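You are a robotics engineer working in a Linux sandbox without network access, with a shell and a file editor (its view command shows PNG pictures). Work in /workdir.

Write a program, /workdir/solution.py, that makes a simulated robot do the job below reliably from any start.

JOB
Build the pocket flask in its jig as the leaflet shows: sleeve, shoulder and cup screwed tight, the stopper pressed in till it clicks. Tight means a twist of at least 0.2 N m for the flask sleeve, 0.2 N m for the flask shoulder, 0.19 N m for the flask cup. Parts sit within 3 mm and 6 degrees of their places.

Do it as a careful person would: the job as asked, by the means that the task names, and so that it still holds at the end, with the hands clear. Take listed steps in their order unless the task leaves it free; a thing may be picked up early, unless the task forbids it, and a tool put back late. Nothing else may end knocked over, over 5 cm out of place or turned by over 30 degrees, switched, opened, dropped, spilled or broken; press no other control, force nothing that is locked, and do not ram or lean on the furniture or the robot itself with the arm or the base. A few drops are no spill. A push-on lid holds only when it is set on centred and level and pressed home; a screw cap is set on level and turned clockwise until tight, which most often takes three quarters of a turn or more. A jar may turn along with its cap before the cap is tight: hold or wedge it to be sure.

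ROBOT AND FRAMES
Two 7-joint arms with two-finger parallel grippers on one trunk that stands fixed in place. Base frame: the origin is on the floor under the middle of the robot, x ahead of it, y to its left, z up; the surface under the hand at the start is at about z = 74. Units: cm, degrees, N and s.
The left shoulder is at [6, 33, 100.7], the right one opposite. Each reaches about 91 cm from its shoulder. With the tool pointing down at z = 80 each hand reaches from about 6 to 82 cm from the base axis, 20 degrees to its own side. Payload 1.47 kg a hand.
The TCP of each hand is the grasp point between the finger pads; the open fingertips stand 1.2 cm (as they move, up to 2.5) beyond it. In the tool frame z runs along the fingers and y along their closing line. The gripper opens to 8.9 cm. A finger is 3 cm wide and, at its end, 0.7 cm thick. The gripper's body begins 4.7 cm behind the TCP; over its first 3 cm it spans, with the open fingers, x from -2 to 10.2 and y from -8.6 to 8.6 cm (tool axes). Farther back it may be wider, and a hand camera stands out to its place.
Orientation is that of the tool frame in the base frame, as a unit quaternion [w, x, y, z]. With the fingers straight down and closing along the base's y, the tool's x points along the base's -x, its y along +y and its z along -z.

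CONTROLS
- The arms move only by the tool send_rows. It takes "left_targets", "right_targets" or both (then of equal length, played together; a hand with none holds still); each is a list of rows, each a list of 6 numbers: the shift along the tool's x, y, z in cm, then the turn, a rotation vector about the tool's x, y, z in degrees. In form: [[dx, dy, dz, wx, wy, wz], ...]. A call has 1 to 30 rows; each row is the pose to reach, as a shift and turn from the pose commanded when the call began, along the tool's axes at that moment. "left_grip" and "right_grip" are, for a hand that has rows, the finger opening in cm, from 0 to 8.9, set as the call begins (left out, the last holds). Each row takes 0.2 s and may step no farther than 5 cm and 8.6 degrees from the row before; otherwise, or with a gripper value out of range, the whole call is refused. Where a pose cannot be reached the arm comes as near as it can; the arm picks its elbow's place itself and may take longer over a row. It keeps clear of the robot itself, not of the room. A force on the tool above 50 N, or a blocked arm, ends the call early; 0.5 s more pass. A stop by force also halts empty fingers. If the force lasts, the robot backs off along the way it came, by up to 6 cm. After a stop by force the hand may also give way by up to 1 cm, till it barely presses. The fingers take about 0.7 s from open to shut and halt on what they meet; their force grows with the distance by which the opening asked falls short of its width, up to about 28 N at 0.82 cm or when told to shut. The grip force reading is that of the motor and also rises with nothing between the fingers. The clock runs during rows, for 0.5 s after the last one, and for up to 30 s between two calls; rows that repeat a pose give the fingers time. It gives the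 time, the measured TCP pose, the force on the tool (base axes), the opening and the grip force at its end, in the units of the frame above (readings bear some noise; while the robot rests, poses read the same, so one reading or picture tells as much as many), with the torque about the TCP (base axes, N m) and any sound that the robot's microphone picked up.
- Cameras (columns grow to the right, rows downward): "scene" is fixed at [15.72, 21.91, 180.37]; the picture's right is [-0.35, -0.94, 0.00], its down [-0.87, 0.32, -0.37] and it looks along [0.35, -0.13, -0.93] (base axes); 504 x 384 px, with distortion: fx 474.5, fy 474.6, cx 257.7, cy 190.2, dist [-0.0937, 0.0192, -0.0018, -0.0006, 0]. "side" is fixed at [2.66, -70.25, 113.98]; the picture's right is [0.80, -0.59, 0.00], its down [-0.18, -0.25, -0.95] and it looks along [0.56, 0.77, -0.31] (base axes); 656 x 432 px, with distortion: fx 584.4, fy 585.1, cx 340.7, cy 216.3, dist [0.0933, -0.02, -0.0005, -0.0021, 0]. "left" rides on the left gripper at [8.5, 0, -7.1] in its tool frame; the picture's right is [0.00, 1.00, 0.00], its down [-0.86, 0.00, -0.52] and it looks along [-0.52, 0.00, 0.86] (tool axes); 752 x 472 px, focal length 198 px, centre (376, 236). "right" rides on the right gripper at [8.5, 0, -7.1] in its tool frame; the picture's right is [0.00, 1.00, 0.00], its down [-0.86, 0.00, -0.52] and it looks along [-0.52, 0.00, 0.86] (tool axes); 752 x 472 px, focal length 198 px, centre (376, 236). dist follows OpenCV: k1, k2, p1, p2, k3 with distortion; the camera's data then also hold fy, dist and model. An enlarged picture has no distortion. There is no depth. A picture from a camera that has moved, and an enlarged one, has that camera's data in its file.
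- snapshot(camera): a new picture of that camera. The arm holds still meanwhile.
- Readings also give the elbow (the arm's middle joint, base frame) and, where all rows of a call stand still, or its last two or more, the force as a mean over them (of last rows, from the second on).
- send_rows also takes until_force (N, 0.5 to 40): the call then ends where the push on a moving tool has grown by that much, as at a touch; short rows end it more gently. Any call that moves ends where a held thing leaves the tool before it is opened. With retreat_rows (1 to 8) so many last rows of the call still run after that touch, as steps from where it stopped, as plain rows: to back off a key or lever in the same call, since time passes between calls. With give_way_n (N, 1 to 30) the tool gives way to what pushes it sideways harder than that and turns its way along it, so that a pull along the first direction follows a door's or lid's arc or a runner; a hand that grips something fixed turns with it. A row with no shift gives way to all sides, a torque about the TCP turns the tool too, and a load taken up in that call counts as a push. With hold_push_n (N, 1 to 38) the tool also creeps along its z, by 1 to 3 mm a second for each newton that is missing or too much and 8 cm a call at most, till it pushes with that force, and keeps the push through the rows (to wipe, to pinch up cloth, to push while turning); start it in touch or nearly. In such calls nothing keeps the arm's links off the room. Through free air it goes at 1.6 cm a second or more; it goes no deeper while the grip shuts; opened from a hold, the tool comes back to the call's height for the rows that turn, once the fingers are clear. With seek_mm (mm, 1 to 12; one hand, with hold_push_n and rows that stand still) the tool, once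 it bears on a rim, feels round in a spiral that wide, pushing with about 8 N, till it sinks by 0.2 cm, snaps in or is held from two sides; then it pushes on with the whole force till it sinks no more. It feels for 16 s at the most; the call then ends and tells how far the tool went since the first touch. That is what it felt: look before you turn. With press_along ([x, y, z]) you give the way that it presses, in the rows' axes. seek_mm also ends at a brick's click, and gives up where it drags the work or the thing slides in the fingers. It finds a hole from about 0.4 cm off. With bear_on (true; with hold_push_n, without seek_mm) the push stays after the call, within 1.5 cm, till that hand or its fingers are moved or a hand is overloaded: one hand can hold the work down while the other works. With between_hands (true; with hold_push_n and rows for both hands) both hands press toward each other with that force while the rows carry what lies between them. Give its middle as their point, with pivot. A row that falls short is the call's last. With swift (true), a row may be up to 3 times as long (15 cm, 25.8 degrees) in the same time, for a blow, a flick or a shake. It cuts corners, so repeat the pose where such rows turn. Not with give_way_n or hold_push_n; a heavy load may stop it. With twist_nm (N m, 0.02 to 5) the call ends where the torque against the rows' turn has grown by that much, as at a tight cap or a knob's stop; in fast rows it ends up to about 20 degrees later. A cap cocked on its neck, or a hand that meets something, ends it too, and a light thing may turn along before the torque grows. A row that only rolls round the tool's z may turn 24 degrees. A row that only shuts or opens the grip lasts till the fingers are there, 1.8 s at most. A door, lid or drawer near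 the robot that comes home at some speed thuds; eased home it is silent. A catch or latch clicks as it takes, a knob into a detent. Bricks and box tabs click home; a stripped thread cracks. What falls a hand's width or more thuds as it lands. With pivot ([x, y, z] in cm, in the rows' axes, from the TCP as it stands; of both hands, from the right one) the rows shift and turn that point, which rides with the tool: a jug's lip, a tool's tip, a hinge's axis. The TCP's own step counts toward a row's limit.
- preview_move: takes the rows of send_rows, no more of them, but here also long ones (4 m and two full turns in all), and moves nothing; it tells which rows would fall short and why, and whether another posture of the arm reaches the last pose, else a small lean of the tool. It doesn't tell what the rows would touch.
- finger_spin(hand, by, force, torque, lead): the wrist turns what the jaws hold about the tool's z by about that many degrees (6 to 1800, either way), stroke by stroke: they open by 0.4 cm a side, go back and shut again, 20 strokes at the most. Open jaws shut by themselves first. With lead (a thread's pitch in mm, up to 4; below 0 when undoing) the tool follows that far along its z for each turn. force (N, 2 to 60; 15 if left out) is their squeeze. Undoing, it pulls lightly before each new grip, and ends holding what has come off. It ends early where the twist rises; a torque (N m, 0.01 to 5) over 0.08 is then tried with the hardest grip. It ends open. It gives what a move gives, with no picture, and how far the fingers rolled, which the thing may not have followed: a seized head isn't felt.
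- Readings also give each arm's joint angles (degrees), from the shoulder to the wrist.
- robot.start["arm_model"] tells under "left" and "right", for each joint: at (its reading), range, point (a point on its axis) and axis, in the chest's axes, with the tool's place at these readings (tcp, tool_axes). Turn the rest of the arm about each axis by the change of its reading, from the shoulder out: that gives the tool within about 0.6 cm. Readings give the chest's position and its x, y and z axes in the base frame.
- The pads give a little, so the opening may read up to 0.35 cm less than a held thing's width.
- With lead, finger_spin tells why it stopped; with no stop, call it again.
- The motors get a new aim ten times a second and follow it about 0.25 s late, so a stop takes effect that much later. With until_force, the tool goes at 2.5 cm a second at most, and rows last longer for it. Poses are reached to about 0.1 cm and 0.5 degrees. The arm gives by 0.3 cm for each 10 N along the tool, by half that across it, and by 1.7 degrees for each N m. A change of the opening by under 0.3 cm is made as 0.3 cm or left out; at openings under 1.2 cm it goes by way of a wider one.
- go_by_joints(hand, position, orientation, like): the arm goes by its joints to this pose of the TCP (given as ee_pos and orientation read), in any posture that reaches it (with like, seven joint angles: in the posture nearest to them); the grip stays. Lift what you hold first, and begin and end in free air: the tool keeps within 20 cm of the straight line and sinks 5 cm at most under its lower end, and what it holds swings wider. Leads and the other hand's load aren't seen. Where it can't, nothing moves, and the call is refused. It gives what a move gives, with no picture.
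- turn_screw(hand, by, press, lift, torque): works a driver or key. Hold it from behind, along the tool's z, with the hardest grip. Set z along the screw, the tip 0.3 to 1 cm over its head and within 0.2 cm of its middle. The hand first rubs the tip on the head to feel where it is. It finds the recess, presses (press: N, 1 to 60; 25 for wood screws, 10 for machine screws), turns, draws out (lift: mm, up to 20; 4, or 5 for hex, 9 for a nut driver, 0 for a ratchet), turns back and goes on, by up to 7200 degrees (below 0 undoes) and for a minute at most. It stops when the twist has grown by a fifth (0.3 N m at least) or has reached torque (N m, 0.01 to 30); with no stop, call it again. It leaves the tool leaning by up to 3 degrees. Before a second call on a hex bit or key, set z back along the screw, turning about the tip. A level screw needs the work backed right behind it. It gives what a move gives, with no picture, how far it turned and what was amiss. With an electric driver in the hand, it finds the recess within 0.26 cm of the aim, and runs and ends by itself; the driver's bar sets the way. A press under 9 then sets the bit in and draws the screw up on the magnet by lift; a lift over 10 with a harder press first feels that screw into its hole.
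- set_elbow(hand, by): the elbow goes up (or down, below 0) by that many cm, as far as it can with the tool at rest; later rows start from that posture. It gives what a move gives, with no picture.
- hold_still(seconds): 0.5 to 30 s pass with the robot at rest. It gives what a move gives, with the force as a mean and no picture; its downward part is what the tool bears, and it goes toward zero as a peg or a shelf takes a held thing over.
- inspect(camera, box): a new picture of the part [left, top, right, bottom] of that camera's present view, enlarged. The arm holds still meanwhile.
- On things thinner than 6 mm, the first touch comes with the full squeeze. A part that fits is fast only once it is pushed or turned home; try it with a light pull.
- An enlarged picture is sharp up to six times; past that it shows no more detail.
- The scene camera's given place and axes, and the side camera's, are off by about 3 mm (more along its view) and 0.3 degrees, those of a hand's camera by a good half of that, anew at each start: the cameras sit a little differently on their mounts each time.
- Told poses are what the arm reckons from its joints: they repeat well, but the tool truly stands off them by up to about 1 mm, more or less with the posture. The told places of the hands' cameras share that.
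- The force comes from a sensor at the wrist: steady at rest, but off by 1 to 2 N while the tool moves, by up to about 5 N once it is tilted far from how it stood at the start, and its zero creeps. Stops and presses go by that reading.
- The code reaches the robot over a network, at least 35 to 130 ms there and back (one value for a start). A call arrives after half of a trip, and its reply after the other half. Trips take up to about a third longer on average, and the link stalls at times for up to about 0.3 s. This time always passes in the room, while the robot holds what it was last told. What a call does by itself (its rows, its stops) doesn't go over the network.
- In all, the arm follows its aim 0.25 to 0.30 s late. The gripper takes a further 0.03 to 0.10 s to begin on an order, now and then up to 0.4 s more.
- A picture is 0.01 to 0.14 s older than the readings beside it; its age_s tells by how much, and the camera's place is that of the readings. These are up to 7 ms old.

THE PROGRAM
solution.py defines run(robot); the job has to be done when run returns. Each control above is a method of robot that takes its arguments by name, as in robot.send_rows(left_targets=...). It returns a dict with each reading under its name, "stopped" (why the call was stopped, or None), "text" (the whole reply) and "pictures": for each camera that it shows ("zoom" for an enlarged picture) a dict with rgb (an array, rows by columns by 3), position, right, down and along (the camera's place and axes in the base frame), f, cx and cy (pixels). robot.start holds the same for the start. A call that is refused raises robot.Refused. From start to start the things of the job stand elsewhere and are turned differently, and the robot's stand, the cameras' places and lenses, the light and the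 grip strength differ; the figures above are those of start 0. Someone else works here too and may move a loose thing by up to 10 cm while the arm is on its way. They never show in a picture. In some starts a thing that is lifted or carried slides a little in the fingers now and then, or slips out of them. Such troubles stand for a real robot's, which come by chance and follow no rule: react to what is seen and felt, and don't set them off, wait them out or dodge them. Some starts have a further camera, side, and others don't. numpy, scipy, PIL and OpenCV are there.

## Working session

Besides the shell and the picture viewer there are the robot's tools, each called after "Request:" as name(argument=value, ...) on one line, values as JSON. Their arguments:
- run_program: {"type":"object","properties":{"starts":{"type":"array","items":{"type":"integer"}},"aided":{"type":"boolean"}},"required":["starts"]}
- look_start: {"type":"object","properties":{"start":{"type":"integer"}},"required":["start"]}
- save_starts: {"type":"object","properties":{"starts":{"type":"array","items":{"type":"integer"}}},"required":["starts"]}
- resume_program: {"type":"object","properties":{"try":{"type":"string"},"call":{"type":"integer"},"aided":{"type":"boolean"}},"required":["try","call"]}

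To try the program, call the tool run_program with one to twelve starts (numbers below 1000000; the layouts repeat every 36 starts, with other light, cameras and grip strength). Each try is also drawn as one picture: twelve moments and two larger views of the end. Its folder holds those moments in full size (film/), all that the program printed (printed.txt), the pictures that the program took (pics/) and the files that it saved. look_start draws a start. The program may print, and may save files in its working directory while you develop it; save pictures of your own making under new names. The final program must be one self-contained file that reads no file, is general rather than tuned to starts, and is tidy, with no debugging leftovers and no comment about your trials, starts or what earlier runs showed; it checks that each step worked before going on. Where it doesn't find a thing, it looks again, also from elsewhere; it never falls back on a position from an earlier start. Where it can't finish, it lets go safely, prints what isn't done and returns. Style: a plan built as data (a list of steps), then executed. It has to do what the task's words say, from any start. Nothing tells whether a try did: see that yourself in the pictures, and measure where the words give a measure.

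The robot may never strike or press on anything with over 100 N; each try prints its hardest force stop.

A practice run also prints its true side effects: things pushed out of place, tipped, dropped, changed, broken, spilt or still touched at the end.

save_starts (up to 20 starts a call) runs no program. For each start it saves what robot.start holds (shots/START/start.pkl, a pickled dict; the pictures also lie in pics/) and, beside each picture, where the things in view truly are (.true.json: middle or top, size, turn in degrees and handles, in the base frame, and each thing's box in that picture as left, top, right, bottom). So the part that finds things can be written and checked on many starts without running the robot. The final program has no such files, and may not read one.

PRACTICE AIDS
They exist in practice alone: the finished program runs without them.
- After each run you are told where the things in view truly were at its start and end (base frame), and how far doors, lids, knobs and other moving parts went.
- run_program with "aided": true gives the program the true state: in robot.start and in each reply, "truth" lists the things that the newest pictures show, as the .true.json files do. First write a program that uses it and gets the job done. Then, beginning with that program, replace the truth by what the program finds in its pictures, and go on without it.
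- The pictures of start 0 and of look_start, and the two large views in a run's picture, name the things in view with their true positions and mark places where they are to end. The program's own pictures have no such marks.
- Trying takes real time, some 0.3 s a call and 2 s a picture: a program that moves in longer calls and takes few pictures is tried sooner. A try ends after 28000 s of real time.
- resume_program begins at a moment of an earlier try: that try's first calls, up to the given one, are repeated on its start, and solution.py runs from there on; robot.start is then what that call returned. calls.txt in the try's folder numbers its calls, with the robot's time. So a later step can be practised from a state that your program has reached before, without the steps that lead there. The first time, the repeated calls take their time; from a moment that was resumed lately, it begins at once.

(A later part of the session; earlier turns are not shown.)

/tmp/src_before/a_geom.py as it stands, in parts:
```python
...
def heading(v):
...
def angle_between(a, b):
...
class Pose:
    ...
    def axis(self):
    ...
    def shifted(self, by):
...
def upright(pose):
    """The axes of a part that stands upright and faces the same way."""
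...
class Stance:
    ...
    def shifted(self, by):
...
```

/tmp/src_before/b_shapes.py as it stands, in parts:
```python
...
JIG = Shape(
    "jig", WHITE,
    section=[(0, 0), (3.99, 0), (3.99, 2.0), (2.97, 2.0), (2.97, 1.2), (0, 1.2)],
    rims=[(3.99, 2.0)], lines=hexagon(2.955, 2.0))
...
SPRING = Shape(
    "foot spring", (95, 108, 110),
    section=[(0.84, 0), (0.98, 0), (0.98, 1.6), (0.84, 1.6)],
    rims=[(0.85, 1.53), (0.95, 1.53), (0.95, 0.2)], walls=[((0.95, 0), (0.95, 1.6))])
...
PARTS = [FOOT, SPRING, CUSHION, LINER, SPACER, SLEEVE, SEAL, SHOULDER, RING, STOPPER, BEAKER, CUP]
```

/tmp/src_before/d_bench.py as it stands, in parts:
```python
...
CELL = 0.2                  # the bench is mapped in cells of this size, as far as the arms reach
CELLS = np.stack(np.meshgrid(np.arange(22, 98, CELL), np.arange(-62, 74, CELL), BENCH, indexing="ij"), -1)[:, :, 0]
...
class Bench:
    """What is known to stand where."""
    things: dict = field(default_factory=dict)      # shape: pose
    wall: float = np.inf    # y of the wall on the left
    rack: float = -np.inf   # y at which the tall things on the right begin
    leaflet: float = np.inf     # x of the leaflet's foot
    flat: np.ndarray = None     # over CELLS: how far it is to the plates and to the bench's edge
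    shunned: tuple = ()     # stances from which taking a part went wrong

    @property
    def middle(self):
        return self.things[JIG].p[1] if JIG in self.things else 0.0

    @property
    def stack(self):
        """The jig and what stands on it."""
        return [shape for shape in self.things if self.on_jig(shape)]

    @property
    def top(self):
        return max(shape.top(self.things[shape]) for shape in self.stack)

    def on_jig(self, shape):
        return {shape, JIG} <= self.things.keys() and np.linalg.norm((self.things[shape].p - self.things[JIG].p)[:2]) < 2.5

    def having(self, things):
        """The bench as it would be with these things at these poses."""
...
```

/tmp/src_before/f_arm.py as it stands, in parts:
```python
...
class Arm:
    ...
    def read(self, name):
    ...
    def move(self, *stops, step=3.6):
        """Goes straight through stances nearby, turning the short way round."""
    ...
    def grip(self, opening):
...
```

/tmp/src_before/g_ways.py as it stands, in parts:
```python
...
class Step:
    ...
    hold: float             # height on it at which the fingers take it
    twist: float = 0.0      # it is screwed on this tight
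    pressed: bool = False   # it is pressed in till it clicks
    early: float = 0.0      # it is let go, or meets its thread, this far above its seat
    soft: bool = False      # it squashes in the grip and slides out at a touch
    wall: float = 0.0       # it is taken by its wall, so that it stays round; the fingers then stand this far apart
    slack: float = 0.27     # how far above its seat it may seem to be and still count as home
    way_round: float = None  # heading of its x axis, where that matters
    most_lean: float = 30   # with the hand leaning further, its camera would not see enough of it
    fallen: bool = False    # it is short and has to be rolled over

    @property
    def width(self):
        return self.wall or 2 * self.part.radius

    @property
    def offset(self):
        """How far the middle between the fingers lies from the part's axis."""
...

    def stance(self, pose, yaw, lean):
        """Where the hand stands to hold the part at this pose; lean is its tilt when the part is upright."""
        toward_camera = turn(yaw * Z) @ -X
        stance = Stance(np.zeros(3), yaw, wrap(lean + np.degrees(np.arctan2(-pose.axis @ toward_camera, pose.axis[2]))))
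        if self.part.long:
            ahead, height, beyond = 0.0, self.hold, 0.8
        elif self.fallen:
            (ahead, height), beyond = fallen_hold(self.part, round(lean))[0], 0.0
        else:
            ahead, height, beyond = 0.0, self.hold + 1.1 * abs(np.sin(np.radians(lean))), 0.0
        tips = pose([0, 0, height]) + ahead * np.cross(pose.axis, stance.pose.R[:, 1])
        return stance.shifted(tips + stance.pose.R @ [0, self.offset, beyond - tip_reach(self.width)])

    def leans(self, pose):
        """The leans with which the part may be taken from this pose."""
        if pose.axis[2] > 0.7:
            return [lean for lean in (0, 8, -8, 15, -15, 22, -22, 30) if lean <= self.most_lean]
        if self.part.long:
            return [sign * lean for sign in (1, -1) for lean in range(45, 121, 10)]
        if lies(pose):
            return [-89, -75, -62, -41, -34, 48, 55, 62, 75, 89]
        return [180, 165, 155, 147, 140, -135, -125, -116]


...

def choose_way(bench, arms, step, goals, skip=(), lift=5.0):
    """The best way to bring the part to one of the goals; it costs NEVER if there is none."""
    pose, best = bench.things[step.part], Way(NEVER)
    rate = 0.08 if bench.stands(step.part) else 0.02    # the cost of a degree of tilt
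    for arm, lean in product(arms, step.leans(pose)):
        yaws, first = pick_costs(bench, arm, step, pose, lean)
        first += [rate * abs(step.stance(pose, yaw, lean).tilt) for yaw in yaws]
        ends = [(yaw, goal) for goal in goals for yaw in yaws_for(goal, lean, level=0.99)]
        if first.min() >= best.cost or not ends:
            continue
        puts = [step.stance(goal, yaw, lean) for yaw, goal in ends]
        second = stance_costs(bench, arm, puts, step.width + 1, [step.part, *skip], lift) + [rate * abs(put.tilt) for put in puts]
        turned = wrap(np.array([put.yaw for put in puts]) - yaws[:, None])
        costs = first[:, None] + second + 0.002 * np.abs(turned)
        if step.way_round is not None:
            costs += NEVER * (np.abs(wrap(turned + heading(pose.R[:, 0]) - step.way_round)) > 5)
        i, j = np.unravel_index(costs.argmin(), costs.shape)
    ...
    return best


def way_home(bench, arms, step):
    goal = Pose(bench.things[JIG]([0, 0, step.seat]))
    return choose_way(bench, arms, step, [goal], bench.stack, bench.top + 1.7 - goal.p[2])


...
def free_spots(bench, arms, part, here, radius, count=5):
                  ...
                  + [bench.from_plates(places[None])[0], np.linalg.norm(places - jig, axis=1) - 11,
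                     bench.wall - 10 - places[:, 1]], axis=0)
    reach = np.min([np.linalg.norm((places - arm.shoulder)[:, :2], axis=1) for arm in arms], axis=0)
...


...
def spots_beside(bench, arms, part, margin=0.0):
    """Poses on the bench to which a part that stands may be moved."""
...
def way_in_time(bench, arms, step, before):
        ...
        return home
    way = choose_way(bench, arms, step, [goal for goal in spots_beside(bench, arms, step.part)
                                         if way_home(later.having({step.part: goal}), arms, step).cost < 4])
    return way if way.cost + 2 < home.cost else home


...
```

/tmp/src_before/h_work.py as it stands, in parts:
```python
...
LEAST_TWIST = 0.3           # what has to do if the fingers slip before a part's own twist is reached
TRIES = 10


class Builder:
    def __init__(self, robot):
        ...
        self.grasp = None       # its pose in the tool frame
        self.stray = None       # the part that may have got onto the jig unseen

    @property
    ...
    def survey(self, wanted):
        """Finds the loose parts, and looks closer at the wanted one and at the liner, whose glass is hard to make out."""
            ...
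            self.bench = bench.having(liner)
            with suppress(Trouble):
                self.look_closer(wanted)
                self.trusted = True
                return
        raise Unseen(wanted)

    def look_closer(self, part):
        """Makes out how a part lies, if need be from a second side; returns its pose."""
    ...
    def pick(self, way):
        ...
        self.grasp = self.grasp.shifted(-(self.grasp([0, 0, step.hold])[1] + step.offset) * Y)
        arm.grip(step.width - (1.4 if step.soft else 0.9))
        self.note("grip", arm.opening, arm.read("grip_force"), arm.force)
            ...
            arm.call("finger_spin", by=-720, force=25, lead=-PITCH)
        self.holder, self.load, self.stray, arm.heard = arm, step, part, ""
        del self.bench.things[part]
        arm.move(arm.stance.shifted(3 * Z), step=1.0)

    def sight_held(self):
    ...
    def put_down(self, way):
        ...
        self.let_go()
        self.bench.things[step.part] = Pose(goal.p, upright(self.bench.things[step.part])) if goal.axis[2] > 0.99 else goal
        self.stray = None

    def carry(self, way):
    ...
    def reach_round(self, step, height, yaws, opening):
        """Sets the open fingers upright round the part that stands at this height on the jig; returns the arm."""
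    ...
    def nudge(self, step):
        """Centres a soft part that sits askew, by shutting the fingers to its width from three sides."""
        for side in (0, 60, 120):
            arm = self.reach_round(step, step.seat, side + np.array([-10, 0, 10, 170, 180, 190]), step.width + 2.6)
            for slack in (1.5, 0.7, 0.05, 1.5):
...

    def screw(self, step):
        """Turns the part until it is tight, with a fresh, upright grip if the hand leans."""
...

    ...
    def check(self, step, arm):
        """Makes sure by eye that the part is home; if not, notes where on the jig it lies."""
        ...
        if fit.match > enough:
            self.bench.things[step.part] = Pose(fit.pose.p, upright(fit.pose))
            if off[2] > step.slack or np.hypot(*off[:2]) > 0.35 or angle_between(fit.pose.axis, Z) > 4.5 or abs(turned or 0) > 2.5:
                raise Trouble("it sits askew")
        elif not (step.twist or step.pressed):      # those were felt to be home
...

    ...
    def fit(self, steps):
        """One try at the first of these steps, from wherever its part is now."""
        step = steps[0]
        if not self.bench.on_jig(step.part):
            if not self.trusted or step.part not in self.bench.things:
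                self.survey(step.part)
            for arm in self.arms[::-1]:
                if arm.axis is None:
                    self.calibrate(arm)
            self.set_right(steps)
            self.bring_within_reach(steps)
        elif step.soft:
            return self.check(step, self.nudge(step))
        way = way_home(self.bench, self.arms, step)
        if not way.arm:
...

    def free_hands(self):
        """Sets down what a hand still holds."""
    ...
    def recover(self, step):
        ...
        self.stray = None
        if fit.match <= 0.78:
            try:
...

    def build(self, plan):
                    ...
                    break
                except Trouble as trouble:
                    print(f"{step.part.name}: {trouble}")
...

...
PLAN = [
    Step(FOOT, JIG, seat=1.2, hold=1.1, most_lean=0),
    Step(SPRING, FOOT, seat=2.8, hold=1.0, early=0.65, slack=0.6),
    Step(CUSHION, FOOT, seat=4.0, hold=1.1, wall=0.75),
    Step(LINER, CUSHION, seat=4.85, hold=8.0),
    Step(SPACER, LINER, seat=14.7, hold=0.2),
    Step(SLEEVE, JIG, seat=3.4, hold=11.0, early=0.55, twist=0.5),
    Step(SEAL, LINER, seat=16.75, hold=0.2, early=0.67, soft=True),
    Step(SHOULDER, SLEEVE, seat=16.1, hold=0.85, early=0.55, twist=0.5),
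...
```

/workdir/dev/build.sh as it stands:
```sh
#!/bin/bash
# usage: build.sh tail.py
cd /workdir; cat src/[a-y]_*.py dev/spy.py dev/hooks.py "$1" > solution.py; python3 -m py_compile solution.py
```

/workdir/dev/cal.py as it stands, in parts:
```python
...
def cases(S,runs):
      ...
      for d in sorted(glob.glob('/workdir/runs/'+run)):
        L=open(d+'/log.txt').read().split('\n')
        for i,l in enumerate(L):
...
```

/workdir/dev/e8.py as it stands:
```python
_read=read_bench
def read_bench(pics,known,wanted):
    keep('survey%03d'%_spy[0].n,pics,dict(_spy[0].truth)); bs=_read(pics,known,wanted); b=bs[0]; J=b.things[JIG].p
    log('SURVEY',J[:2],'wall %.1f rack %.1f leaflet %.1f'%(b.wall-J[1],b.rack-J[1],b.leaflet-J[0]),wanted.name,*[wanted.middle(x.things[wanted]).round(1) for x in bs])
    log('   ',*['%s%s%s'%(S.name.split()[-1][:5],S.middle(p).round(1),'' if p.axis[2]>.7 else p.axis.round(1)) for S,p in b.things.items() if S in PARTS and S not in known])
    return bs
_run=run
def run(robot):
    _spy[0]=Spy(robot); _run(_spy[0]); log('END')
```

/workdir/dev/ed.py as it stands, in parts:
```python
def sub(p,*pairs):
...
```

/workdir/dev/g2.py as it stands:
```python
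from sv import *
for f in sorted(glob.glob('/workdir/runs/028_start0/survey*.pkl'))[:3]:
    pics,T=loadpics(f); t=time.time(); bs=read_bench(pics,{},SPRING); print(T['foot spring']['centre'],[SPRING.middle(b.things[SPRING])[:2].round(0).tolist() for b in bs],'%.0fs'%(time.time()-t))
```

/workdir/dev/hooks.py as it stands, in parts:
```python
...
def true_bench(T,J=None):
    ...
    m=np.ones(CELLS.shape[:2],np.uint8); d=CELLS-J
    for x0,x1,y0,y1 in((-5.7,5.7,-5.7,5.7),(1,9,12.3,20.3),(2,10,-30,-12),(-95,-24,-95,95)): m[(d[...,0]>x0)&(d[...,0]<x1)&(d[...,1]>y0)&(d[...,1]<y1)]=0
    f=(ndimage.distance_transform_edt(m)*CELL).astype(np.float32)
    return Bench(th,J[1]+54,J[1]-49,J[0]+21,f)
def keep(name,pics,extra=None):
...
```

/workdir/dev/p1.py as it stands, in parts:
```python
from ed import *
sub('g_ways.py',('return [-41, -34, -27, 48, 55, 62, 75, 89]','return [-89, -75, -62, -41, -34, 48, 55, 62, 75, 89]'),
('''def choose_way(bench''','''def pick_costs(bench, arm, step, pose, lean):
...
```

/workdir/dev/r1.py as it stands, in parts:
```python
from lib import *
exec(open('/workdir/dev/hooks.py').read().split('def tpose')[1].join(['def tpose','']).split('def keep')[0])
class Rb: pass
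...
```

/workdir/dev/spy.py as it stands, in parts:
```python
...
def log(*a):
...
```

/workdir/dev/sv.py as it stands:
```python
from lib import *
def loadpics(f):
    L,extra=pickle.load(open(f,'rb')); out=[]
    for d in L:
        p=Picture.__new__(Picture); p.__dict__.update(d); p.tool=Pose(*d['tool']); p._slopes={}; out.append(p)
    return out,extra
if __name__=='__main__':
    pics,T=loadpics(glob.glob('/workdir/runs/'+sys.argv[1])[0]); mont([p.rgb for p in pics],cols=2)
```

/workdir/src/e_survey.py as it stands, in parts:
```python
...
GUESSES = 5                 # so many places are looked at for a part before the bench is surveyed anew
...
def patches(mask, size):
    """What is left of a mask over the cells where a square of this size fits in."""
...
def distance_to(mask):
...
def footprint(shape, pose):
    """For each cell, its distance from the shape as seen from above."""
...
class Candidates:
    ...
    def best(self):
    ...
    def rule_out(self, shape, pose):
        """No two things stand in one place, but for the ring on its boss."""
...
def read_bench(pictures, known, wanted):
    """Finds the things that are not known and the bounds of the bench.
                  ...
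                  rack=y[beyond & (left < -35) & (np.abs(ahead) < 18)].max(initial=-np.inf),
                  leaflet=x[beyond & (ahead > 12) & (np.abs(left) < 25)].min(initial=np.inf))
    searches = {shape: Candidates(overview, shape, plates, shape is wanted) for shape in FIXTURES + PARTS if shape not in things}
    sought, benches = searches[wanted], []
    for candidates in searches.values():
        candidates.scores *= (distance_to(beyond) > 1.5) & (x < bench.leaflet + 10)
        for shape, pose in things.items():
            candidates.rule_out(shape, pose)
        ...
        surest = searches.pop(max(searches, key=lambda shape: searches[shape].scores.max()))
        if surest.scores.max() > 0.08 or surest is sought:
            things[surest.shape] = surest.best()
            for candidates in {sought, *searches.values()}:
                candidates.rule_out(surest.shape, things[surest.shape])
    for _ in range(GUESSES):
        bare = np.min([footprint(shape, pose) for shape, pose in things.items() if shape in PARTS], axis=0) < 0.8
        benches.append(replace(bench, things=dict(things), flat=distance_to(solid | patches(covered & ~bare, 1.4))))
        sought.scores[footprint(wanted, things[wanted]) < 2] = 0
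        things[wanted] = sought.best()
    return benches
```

```bash
cd /workdir/dev; python3 - <<'P'
from ed import *
sub('d_bench.py',
('''    leaflet: float = np.inf     # x of the leaflet's foot
    flat: np.ndarray = None     # over CELLS: how far it is to the plates and to the bench's edge
''','''    leaflet: float = np.inf     # x of the leaflet's foot
    front: float = -np.inf      # x of the bench's front edge
    flat: np.ndarray = None     # over CELLS: how far it is to the plates and to other low things
'''))
sub('e_survey.py',
('''                  leaflet=x[beyond & (ahead > 12) & (np.abs(left) < 25)].min(initial=np.inf))
''','''                  leaflet=x[beyond & (ahead > 12) & (np.abs(left) < 25)].min(initial=np.inf),
                  front=x[beyond & (ahead < -12) & (np.abs(left) < 35)].max(initial=-np.inf))
    free = (distance_to(beyond) > 1.5) & (x < bench.leaflet + 10) & (y > bench.rack)
'''),
('''        candidates.scores *= (distance_to(beyond) > 1.5) & (x < bench.leaflet + 10)
''','''        candidates.scores *= free & (y < bench.wall + 0.5 - candidates.shape.radius)
'''),
('''        if surest.scores.max() > 0.08 or surest is sought:
            things[surest.shape] = surest.best()
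            for candidates in {sought, *searches.values()}:
                candidates.rule_out(surest.shape, things[surest.shape])
    for _ in range(GUESSES):
        bare = np.min([footprint(shape, pose) for shape, pose in things.items() if shape in PARTS], axis=0) < 0.8
        benches.append(replace(bench, things=dict(things), flat=distance_to(solid | patches(covered & ~bare, 1.4))))
        sought.scores[footprint(wanted, things[wanted]) < 2] = 0
        things[wanted] = sought.best()
    return benches
''','''        if surest.scores.max() > 0.08:
            things[surest.shape] = surest.best()
            for candidates in {sought, *searches.values()} - {surest}:
                candidates.rule_out(surest.shape, things[surest.shape])
    unexplained = covered & (x > bench.front + 0.4)
    for shape, pose in things.items():
        if shape in PARTS and shape is not wanted:
            unexplained &= footprint(shape, pose) > 0.8
    blobs = ndimage.uniform_filter(np.float32(unexplained & ~solid), int(1.5 * wanted.radius / CELL))
    sought.scores += 0.1 * free * blobs ** 2    # on its head it may show another colour
    for _ in range(GUESSES):
        things[wanted] = sought.best()
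        apart = footprint(wanted, things[wanted])
        low = plates | patches(unexplained & (apart > 0.8), 1.4)
        benches.append(replace(bench, things=dict(things), flat=distance_to(low)))
        sought.scores[apart < 2] = 0
    return benches
'''))
sub('g_ways.py',
('''    most_lean: float = 30   # with the hand leaning further, its camera would not see enough of it
''','''    sure: tuple = (-22, 30)  # the leans of the hand with which it is seen and held well enough to be fitted
'''),
('''            ahead, height, beyond = 0.0, self.hold + 1.1 * abs(np.sin(np.radians(lean))), 0.0
''','''            slope = np.sin(np.radians(lean))    # a low part goes near the pads' lower corner
            ahead, height, beyond = 2.1 * slope * (self.part.height < 2), self.hold + 1.25 * abs(slope), 0.0
'''),
('''            return [lean for lean in (0, 8, -8, 15, -15, 22, -22, 30) if lean <= self.most_lean]
''','''            return [0, 8, -8, 15, -15, 22, -22, 30]
'''),
('''def choose_way(bench, arms, step, goals, skip=(), lift=5.0):
''','''def choose_way(bench, arms, step, goals, skip=(), lift=5.0, sure=(-180, 180)):
'''),
('''        first += [rate * abs(step.stance(pose, yaw, lean).tilt) for yaw in yaws]
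''','''        first += [rate * abs(step.stance(pose, yaw, lean).tilt) + 5 * (not sure[0] <= lean <= sure[1]) for yaw in yaws]
'''),
('''bench.top + 1.7 - goal.p[2])
''','''bench.top + 1.7 - goal.p[2], step.sure)
'''),
('''                     bench.wall - 10 - places[:, 1]], axis=0)''','''                     bench.wall - 10 - places[:, 1], places[:, 0] - bench.front], axis=0)'''),
('''    way = choose_way(bench, arms, step, [goal for goal in spots_beside(bench, arms, step.part)
                                         if way_home(later.having({step.part: goal}), arms, step).cost < 4])
''','''    goals = [goal for goal in spots_beside(bench, arms, step.part)
             if way_home(later.having({step.part: goal}), arms, step).cost < 4]
    way = choose_way(bench, arms, replace(step, hold=0.3) if step.part is SPRING else step, goals)
'''))
sub('h_work.py',
('''        self.stray = None       # the part that may have got onto the jig unseen
''','''        self.stray = None       # the part last handled, which may have got onto the jig unseen
'''),
('''                self.trusted = True
                return''','''                self.trusted, self.stray = True, None
                return'''),
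('''        self.holder, self.load, self.stray, arm.heard = arm, step, part, ""
        del self.bench.things[part]
        arm.move(arm.stance.shifted(3 * Z), step=1.0)
''','''        self.lift(arm, step)

    def lift(self, arm, step):
        self.holder, self.load, self.stray, arm.heard = arm, step, step.part, ""
        del self.bench.things[step.part]
        arm.move(arm.stance.shifted(3 * Z), step=1.0)
'''),
('''arm.grip(step.width - (1.4 if step.soft else 0.9))''','''arm.grip(step.width - step.squeeze)'''),
('''if goal.axis[2] > 0.99 else goal
        self.stray = None
''','''if goal.axis[2] > 0.99 else goal
'''),
('''    def screw(self, step):''','''    def take_off(self, step):
        """Takes a soft part that hangs on the jig by its upper half, and lays it on the bench."""
        height = step.seat + step.early
        arm = self.reach_round(step, height, heading(self.bench.things[step.part].axis) + EITHER_WAY, step.width + 2.6)
        arm.grip(step.width - step.squeeze)
        self.grasp = arm.pose.inverse @ Pose(arm.axis + height * Z)
        self.lift(arm, step)
        self.free_hands()
        self.look_closer(step.part)

    def screw(self, step):'''),
('side + np.array([-10, 0, 10, 170, 180, 190])','side + EITHER_WAY'),
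('TRIES = 10\n','TRIES = 10\nEITHER_WAY = np.array([-10, 0, 10, 170, 180, 190])      # yaws at which the fingers close along nearly the same line\n'),
('''            self.bench.things[step.part] = Pose(fit.pose.p, upright(fit.pose))
            if off''','''            self.bench.things[step.part] = step.as_found(fit.pose)
            if off'''),
('''        step = steps[0]
        if not self.bench.on_jig(step.part):
''','''        step = steps[0]
        if step.soft and self.bench.on_jig(step.part):
            if angle_between(self.bench.things[step.part].axis, Z) < 20:
                return self.check(step, self.nudge(step))
            self.take_off(step)
        if not self.bench.on_jig(step.part):
'''),
('''        elif step.soft:
            return self.check(step, self.nudge(step))
''',''),
('''        self.stray = None
        if fit.match <= 0.78:''','''        if fit.match <= 0.78:'''),
('''        self.bench.things[step.part] = Pose(fit.pose.p, upright(fit.pose))

    def build''','''        self.bench.things[step.part] = step.as_found(fit.pose)

    def build'''),
('''                except Trouble as trouble:''','''                except SETBACKS as trouble:'''),
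('''            with suppress(Trouble):
                self.free_hands()''','''            with suppress(*SETBACKS):
                self.free_hands()'''),
('TRIES = 10\n','TRIES = 10\nSETBACKS = (Trouble, LookupError, ValueError)           # the last two: a thing or a way that was counted on is missing\n'),
('hold=1.1, most_lean=0)','hold=1.1, sure=(-22, 0))'),
('early=0.65, slack=0.6)','early=0.65, slack=0.6, sure=(-8, 8))'),
('early=0.67, soft=True)','early=0.67, soft=True, sure=(-15, 15))'))
sub('g_ways.py',
('''    def stance(self, pose, yaw, lean):''','''    @property
    def squeeze(self):
        """How much narrower than its width the fingers are set."""
        return 1.4 if self.soft else 0.9

    def as_found(self, pose):
        """The pose to go by for a part found on the jig: a hard one rights itself in the grip."""
        return pose if self.soft else Pose(pose.p, upright(pose))

    def stance(self, pose, yaw, lean):'''))
s=open('hooks.py').read()
s=s.replace(",(-95,-24,-95,95))",")").replace("J[0]+21,f)","J[0]+21,J[0]-24,f)")
s=s.replace("(2,10,-30,-12))","(2,10,-30,-12),(21,60,-10,32))")
open('hooks.py','w').write(s)
P
grep -n "def true_bench" -A9 hooks.py; cat mock_extra.py; for r in 029_start200/survey618:STOPPER 029_start182/survey108:FOOT 029_start207/survey0:FOOT 029_start182/survey47:SPRING 029_start182/survey33:SPRING; do f=$(ls ../runs/${r%:*}*.pkl|head -1); python3 - $f ${r#*:} <<'P'
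from sv import *
pics,T=loadpics(sys.argv[1]); S=globals()[sys.argv[2]]; bs=read_bench(pics,{},S); b=bs[0]; J=b.things[JIG].p
print(sys.argv[1][-20:],T[S.name]['centre'],[S.middle(b.things[S])[:2].round(0).tolist() for b in bs],'front',round(b.front-J[0],1),len(b.things))
P
done
```

```text
35:def true_bench(T,J=None):
36-    T['glass liner']=T['slim glass liner']
37-    if J is None: J=np.r_[np.array(T['carrying ring']['centre'][:2])+[-6.05,24.6],74]
38-    th={JIG:Pose(J),STAND:Pose(J+[5,16.3,0])}
39-    for st in PLAN: th[st.part]=tpose(st.part,T[st.part.name])
40-    m=np.ones(CELLS.shape[:2],np.uint8); d=CELLS-J
41-    for x0,x1,y0,y1 in((-5.7,5.7,-5.7,5.7),(1,9,12.3,20.3),(2,10,-30,-12),(21,60,-10,32)): m[(d[...,0]>x0)&(d[...,0]<x1)&(d[...,1]>y0)&(d[...,1]<y1)]=0
42-    f=(ndimage.distance_transform_edt(m)*CELL).astype(np.float32)
43-    return Bench(th,J[1]+54,J[1]-49,J[0]+21,J[0]-24,f)
44-def keep(name,pics,extra=None):
def _rb(pics,known,wanted=None):
    b=true_bench(dict(m.T)); b.things.update(known); return [b]
G['_read']=_rb
G['find_facing']=lambda picture,shape,pose,others=():pose
G['find_fallen']=lambda picture,shape,spot,others=():Fit(Pose(spot),1.)
art200/survey618.pkl [43.1, -12.1, 75.3] [[51.0, -53.0], [55.0, -54.0], [59.0, -53.0], [47.0, -54.0], [43.0, -53.0]] front -29.0 10
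art207/survey033.pkl [57.9, 15.7, 75.6] [[58.0, 16.0], [80.0, 50.0], [63.0, 50.0], [69.0, 50.0], [75.0, 50.0]] front -23.0 16
art182/survey471.pkl [81.0, -31.1, 75.0] [[81.0, -31.0], [69.0, -29.0], [59.0, -17.0], [55.0, -18.0], [87.0, 1.0]] front -27.8 15
art182/survey333.pkl [86.2, -34.7, 74.8] [[86.0, -35.0], [69.0, -30.0], [87.0, 1.0], [61.0, -5.0], [87.0, 9.0]] front -28.2 15ls: cannot access '../runs/029_start182/survey108*.pkl': No such file or directory
Traceback (most recent call last):
  File "<stdin>", line 2, in <module>
  File "/workdir/dev/sv.py", line 3, in loadpics
    L,extra=pickle.load(open(f,'rb')); out=[]
                        ~~~~^^^^^^^^
FileNotFoundError: [Errno 2] No such file or directory: 'FOOT'
```

```bash
cd /workdir/dev; cat > m3.py <<'P'
from sv import *
import re
for d in sys.argv[1:]:
    L=open(d+'/log.txt').read().split('\n'); S_=[l for l in L if l.startswith('SURVEY')]; F=sorted(glob.glob(d+'/survey*.pkl'),key=lambda f:int(re.findall(r'survey(\d+)',f)[0]))
    seen=set(); out=[]
    for l,f in list(zip(S_,F))[1:]:
        J=np.r_[[float(v) for v in re.findall(r'[-\d.]+',l.split(']')[0])],74]; st=[s for s in PLAN if s.part.name in l][0]; S=st.part
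        pics,T=loadpics(f); n=int(re.findall(r'survey(\d+)',f)[0])
        w=[x for x in L if 'WHERE' in x and int(re.findall(r'\[(\d+) ',x)[0])>n]
        if not w: continue
        t=np.array(eval(re.findall(r'\[[-\d., ]+\]',w[0])[0])); tilt=w[0].split()[-1]
        if (S,tuple(t.round())) in seen or t[2]<70: continue
        seen.add((S,tuple(t.round())))
        known={JIG:Pose(J),**{s.part:Pose(J+s.seat*Z) for s in PLAN[:PLAN.index(st)]}}
        bs=read_bench(pics,known,S); e=[np.hypot(*(S.middle(b.things[S])-t)[:2]) for b in bs]
        out.append('%s t%s #%d %.1f'%(S.name.split()[-1],tilt,np.argmin(e),min(e)))
    print(d[-3:],' | '.join(out),flush=True)
P
python3 m3.py ../runs/029_start{200,182,207} > /tmp/a.txt 2>&1 & python3 m3.py ../runs/029_start{180,190,196} >/tmp/b.txt 2>&1; wait; cat /tmp/a.txt /tmp/b.txt
```

```text
200 foot t18 #0 0.4 | cushion t35 #0 0.3 | cushion t20 #0 0.2 | ring t180 #0 0.1 | shoulder t180 #0 0.3 | stopper t180 #0 0.1
182 foot t0 #0 3.8 | spring t0 #0 0.2 | spring t0 #0 0.2 | spring t0 #0 0.2 | spring t90 #0 0.2
207 seal t0 #0 1.6 | seal t51 #0 5.8
180 cushion t0 #0 0.1 | cushion t0 #0 0.1 | liner t90 #0 0.1 | seal t0 #0 0.2 | shoulder t180 #0 0.1 | ring t180 #0 1.0 | stopper t180 #0 0.1 | cup t180 #0 0.0
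190 spring t180 #0 0.1 | beaker t180 #0 0.4 | cup t90 #0 0.0
196 sleeve t90 #0 0.1
```

```bash
cd /workdir; dev/build.sh dev/e8.py; cd dev; sed -i "s|open('log.txt').read().split('\\\\n')\[-2\]\[:80\],flush=True)|' '.join('%s:%s'%(l.split()[4][:5],l.split('[')[2].split()[1].rstrip('.')) for l in open('log.txt') if ' way ' in l and (abs(float(l.split('[')[2].split()[1]))>8 or float(l.split()[-1].rstrip(']') or l.split()[-2])<74.5) and 'sleeve' not in l),[l[-60:] for l in open('log.txt') if 'TROUBLE' in l][:1],flush=True)|" mock.py; tail -2 mock.py | cut -c1-100; (MK=a timeout 570 python3 mock.py 2 27 $(seq 0 2 16 | grep -vx 2) > /tmp/a.txt 2>&1 &  MK=b timeout 570 python3 mock.py $(seq 1 2 19) > /tmp/b.txt 2>&1; wait); cat /tmp/a.txt /tmp/b.txt | sed -E 's/ +/ /g' | cut -c1-250
```

```text
    open('log.txt','w'); m=Mock(n); t=time.time(); G['run'](m)
    print(n,'calls',m.n,'rows',m.rows,'swings',m.swings,'%.0fs'%(time.time()-t),' '.join(f'{k} {v}({
2 calls 222 rows 1961 swings 10 16s sprin:22 ring:-15 []
27 calls 216 rows 1824 swings 9 16s beake:15 []
0 calls 203 rows 1713 swings 12 12s []
4 calls 205 rows 1760 swings 13 12s []
6 calls 217 rows 1786 swings 7 14s seal:15 shoul:15 ring:15 beake:15 cup:15 []
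8 calls 227 rows 1892 swings 10 14s shoul:15 ring:15 beake:15 cup:15 []
10 calls 206 rows 1667 swings 9 14s []
12 calls 209 rows 1820 swings 13 17s seal:-15 []
14 calls 228 rows 1909 swings 9 21s foot:-22 cup:0 seal:15 ring:15 cup:15 []
16 calls 223 rows 1898 swings 7 24s foot:-15 shoul:15 ring:15 stopp:15 beake:15 cup:15 []
1 calls 228 rows 1934 swings 11 22s seal:-15 shoul:22 ring:15 beake:15 cup:15 []
3 calls 210 rows 1812 swings 14 12s []
5 calls 221 rows 1832 swings 14 14s []
7 calls 214 rows 1814 swings 12 12s []
9 calls 197 rows 1596 swings 9 13s []
11 calls 208 rows 1792 swings 13 13s []
13 calls 205 rows 1688 swings 12 12s []
15 calls 232 rows 1938 swings 12 16s seal:30 []
17 calls 206 rows 1766 swings 13 13s []
19 calls 213 rows 1788 swings 8 18s ring:-15 ring:15 stopp:15 cup:15 []
```

```bash
cd /workdir/dev; (MK=a timeout 570 python3 mock.py $(seq 18 2 34) > /tmp/a.txt 2>&1 &  MK=b timeout 570 python3 mock.py $(seq 21 2 35| grep -vx 27) 15 > /tmp/b.txt 2>&1; wait); cat /tmp/a.txt /tmp/b.txt | sed -E 's/ +/ /g; s/calls.* [0-9]+s//' | cut -c1-250; grep "way neck" /tmp/mockb/log.txt
```

```text
18  sprin:22 cushi:15 seal:15 ring:15 stopp:15 cup:15 []
20  shoul:15 []
22  liner:15 []
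24  ring:15 []
26  []
28  elbow -12.8(sleeve:ask/feel) []
30  []
32  []
34  []
21  []
23  liner:8 seal:15 cup:30 []
25  foot:-22 sprin:22 stopp:-15 []
29  sprin:15 liner:-85 liner:55 []
31  stopp:-15 []
33  elbow -12.7(liner:ask/let_go) liner:95 liner:55 seal:15 []
35  []
15  seal:30 []
 [108 0s] way neck seal right [  5.923  30.    180.    140.   ] [50.45 -3.   74.  ]
 [200 0s] way neck seal right [  1.911  -8.    330.    330.   ] [66.45 -1.   90.75]
```

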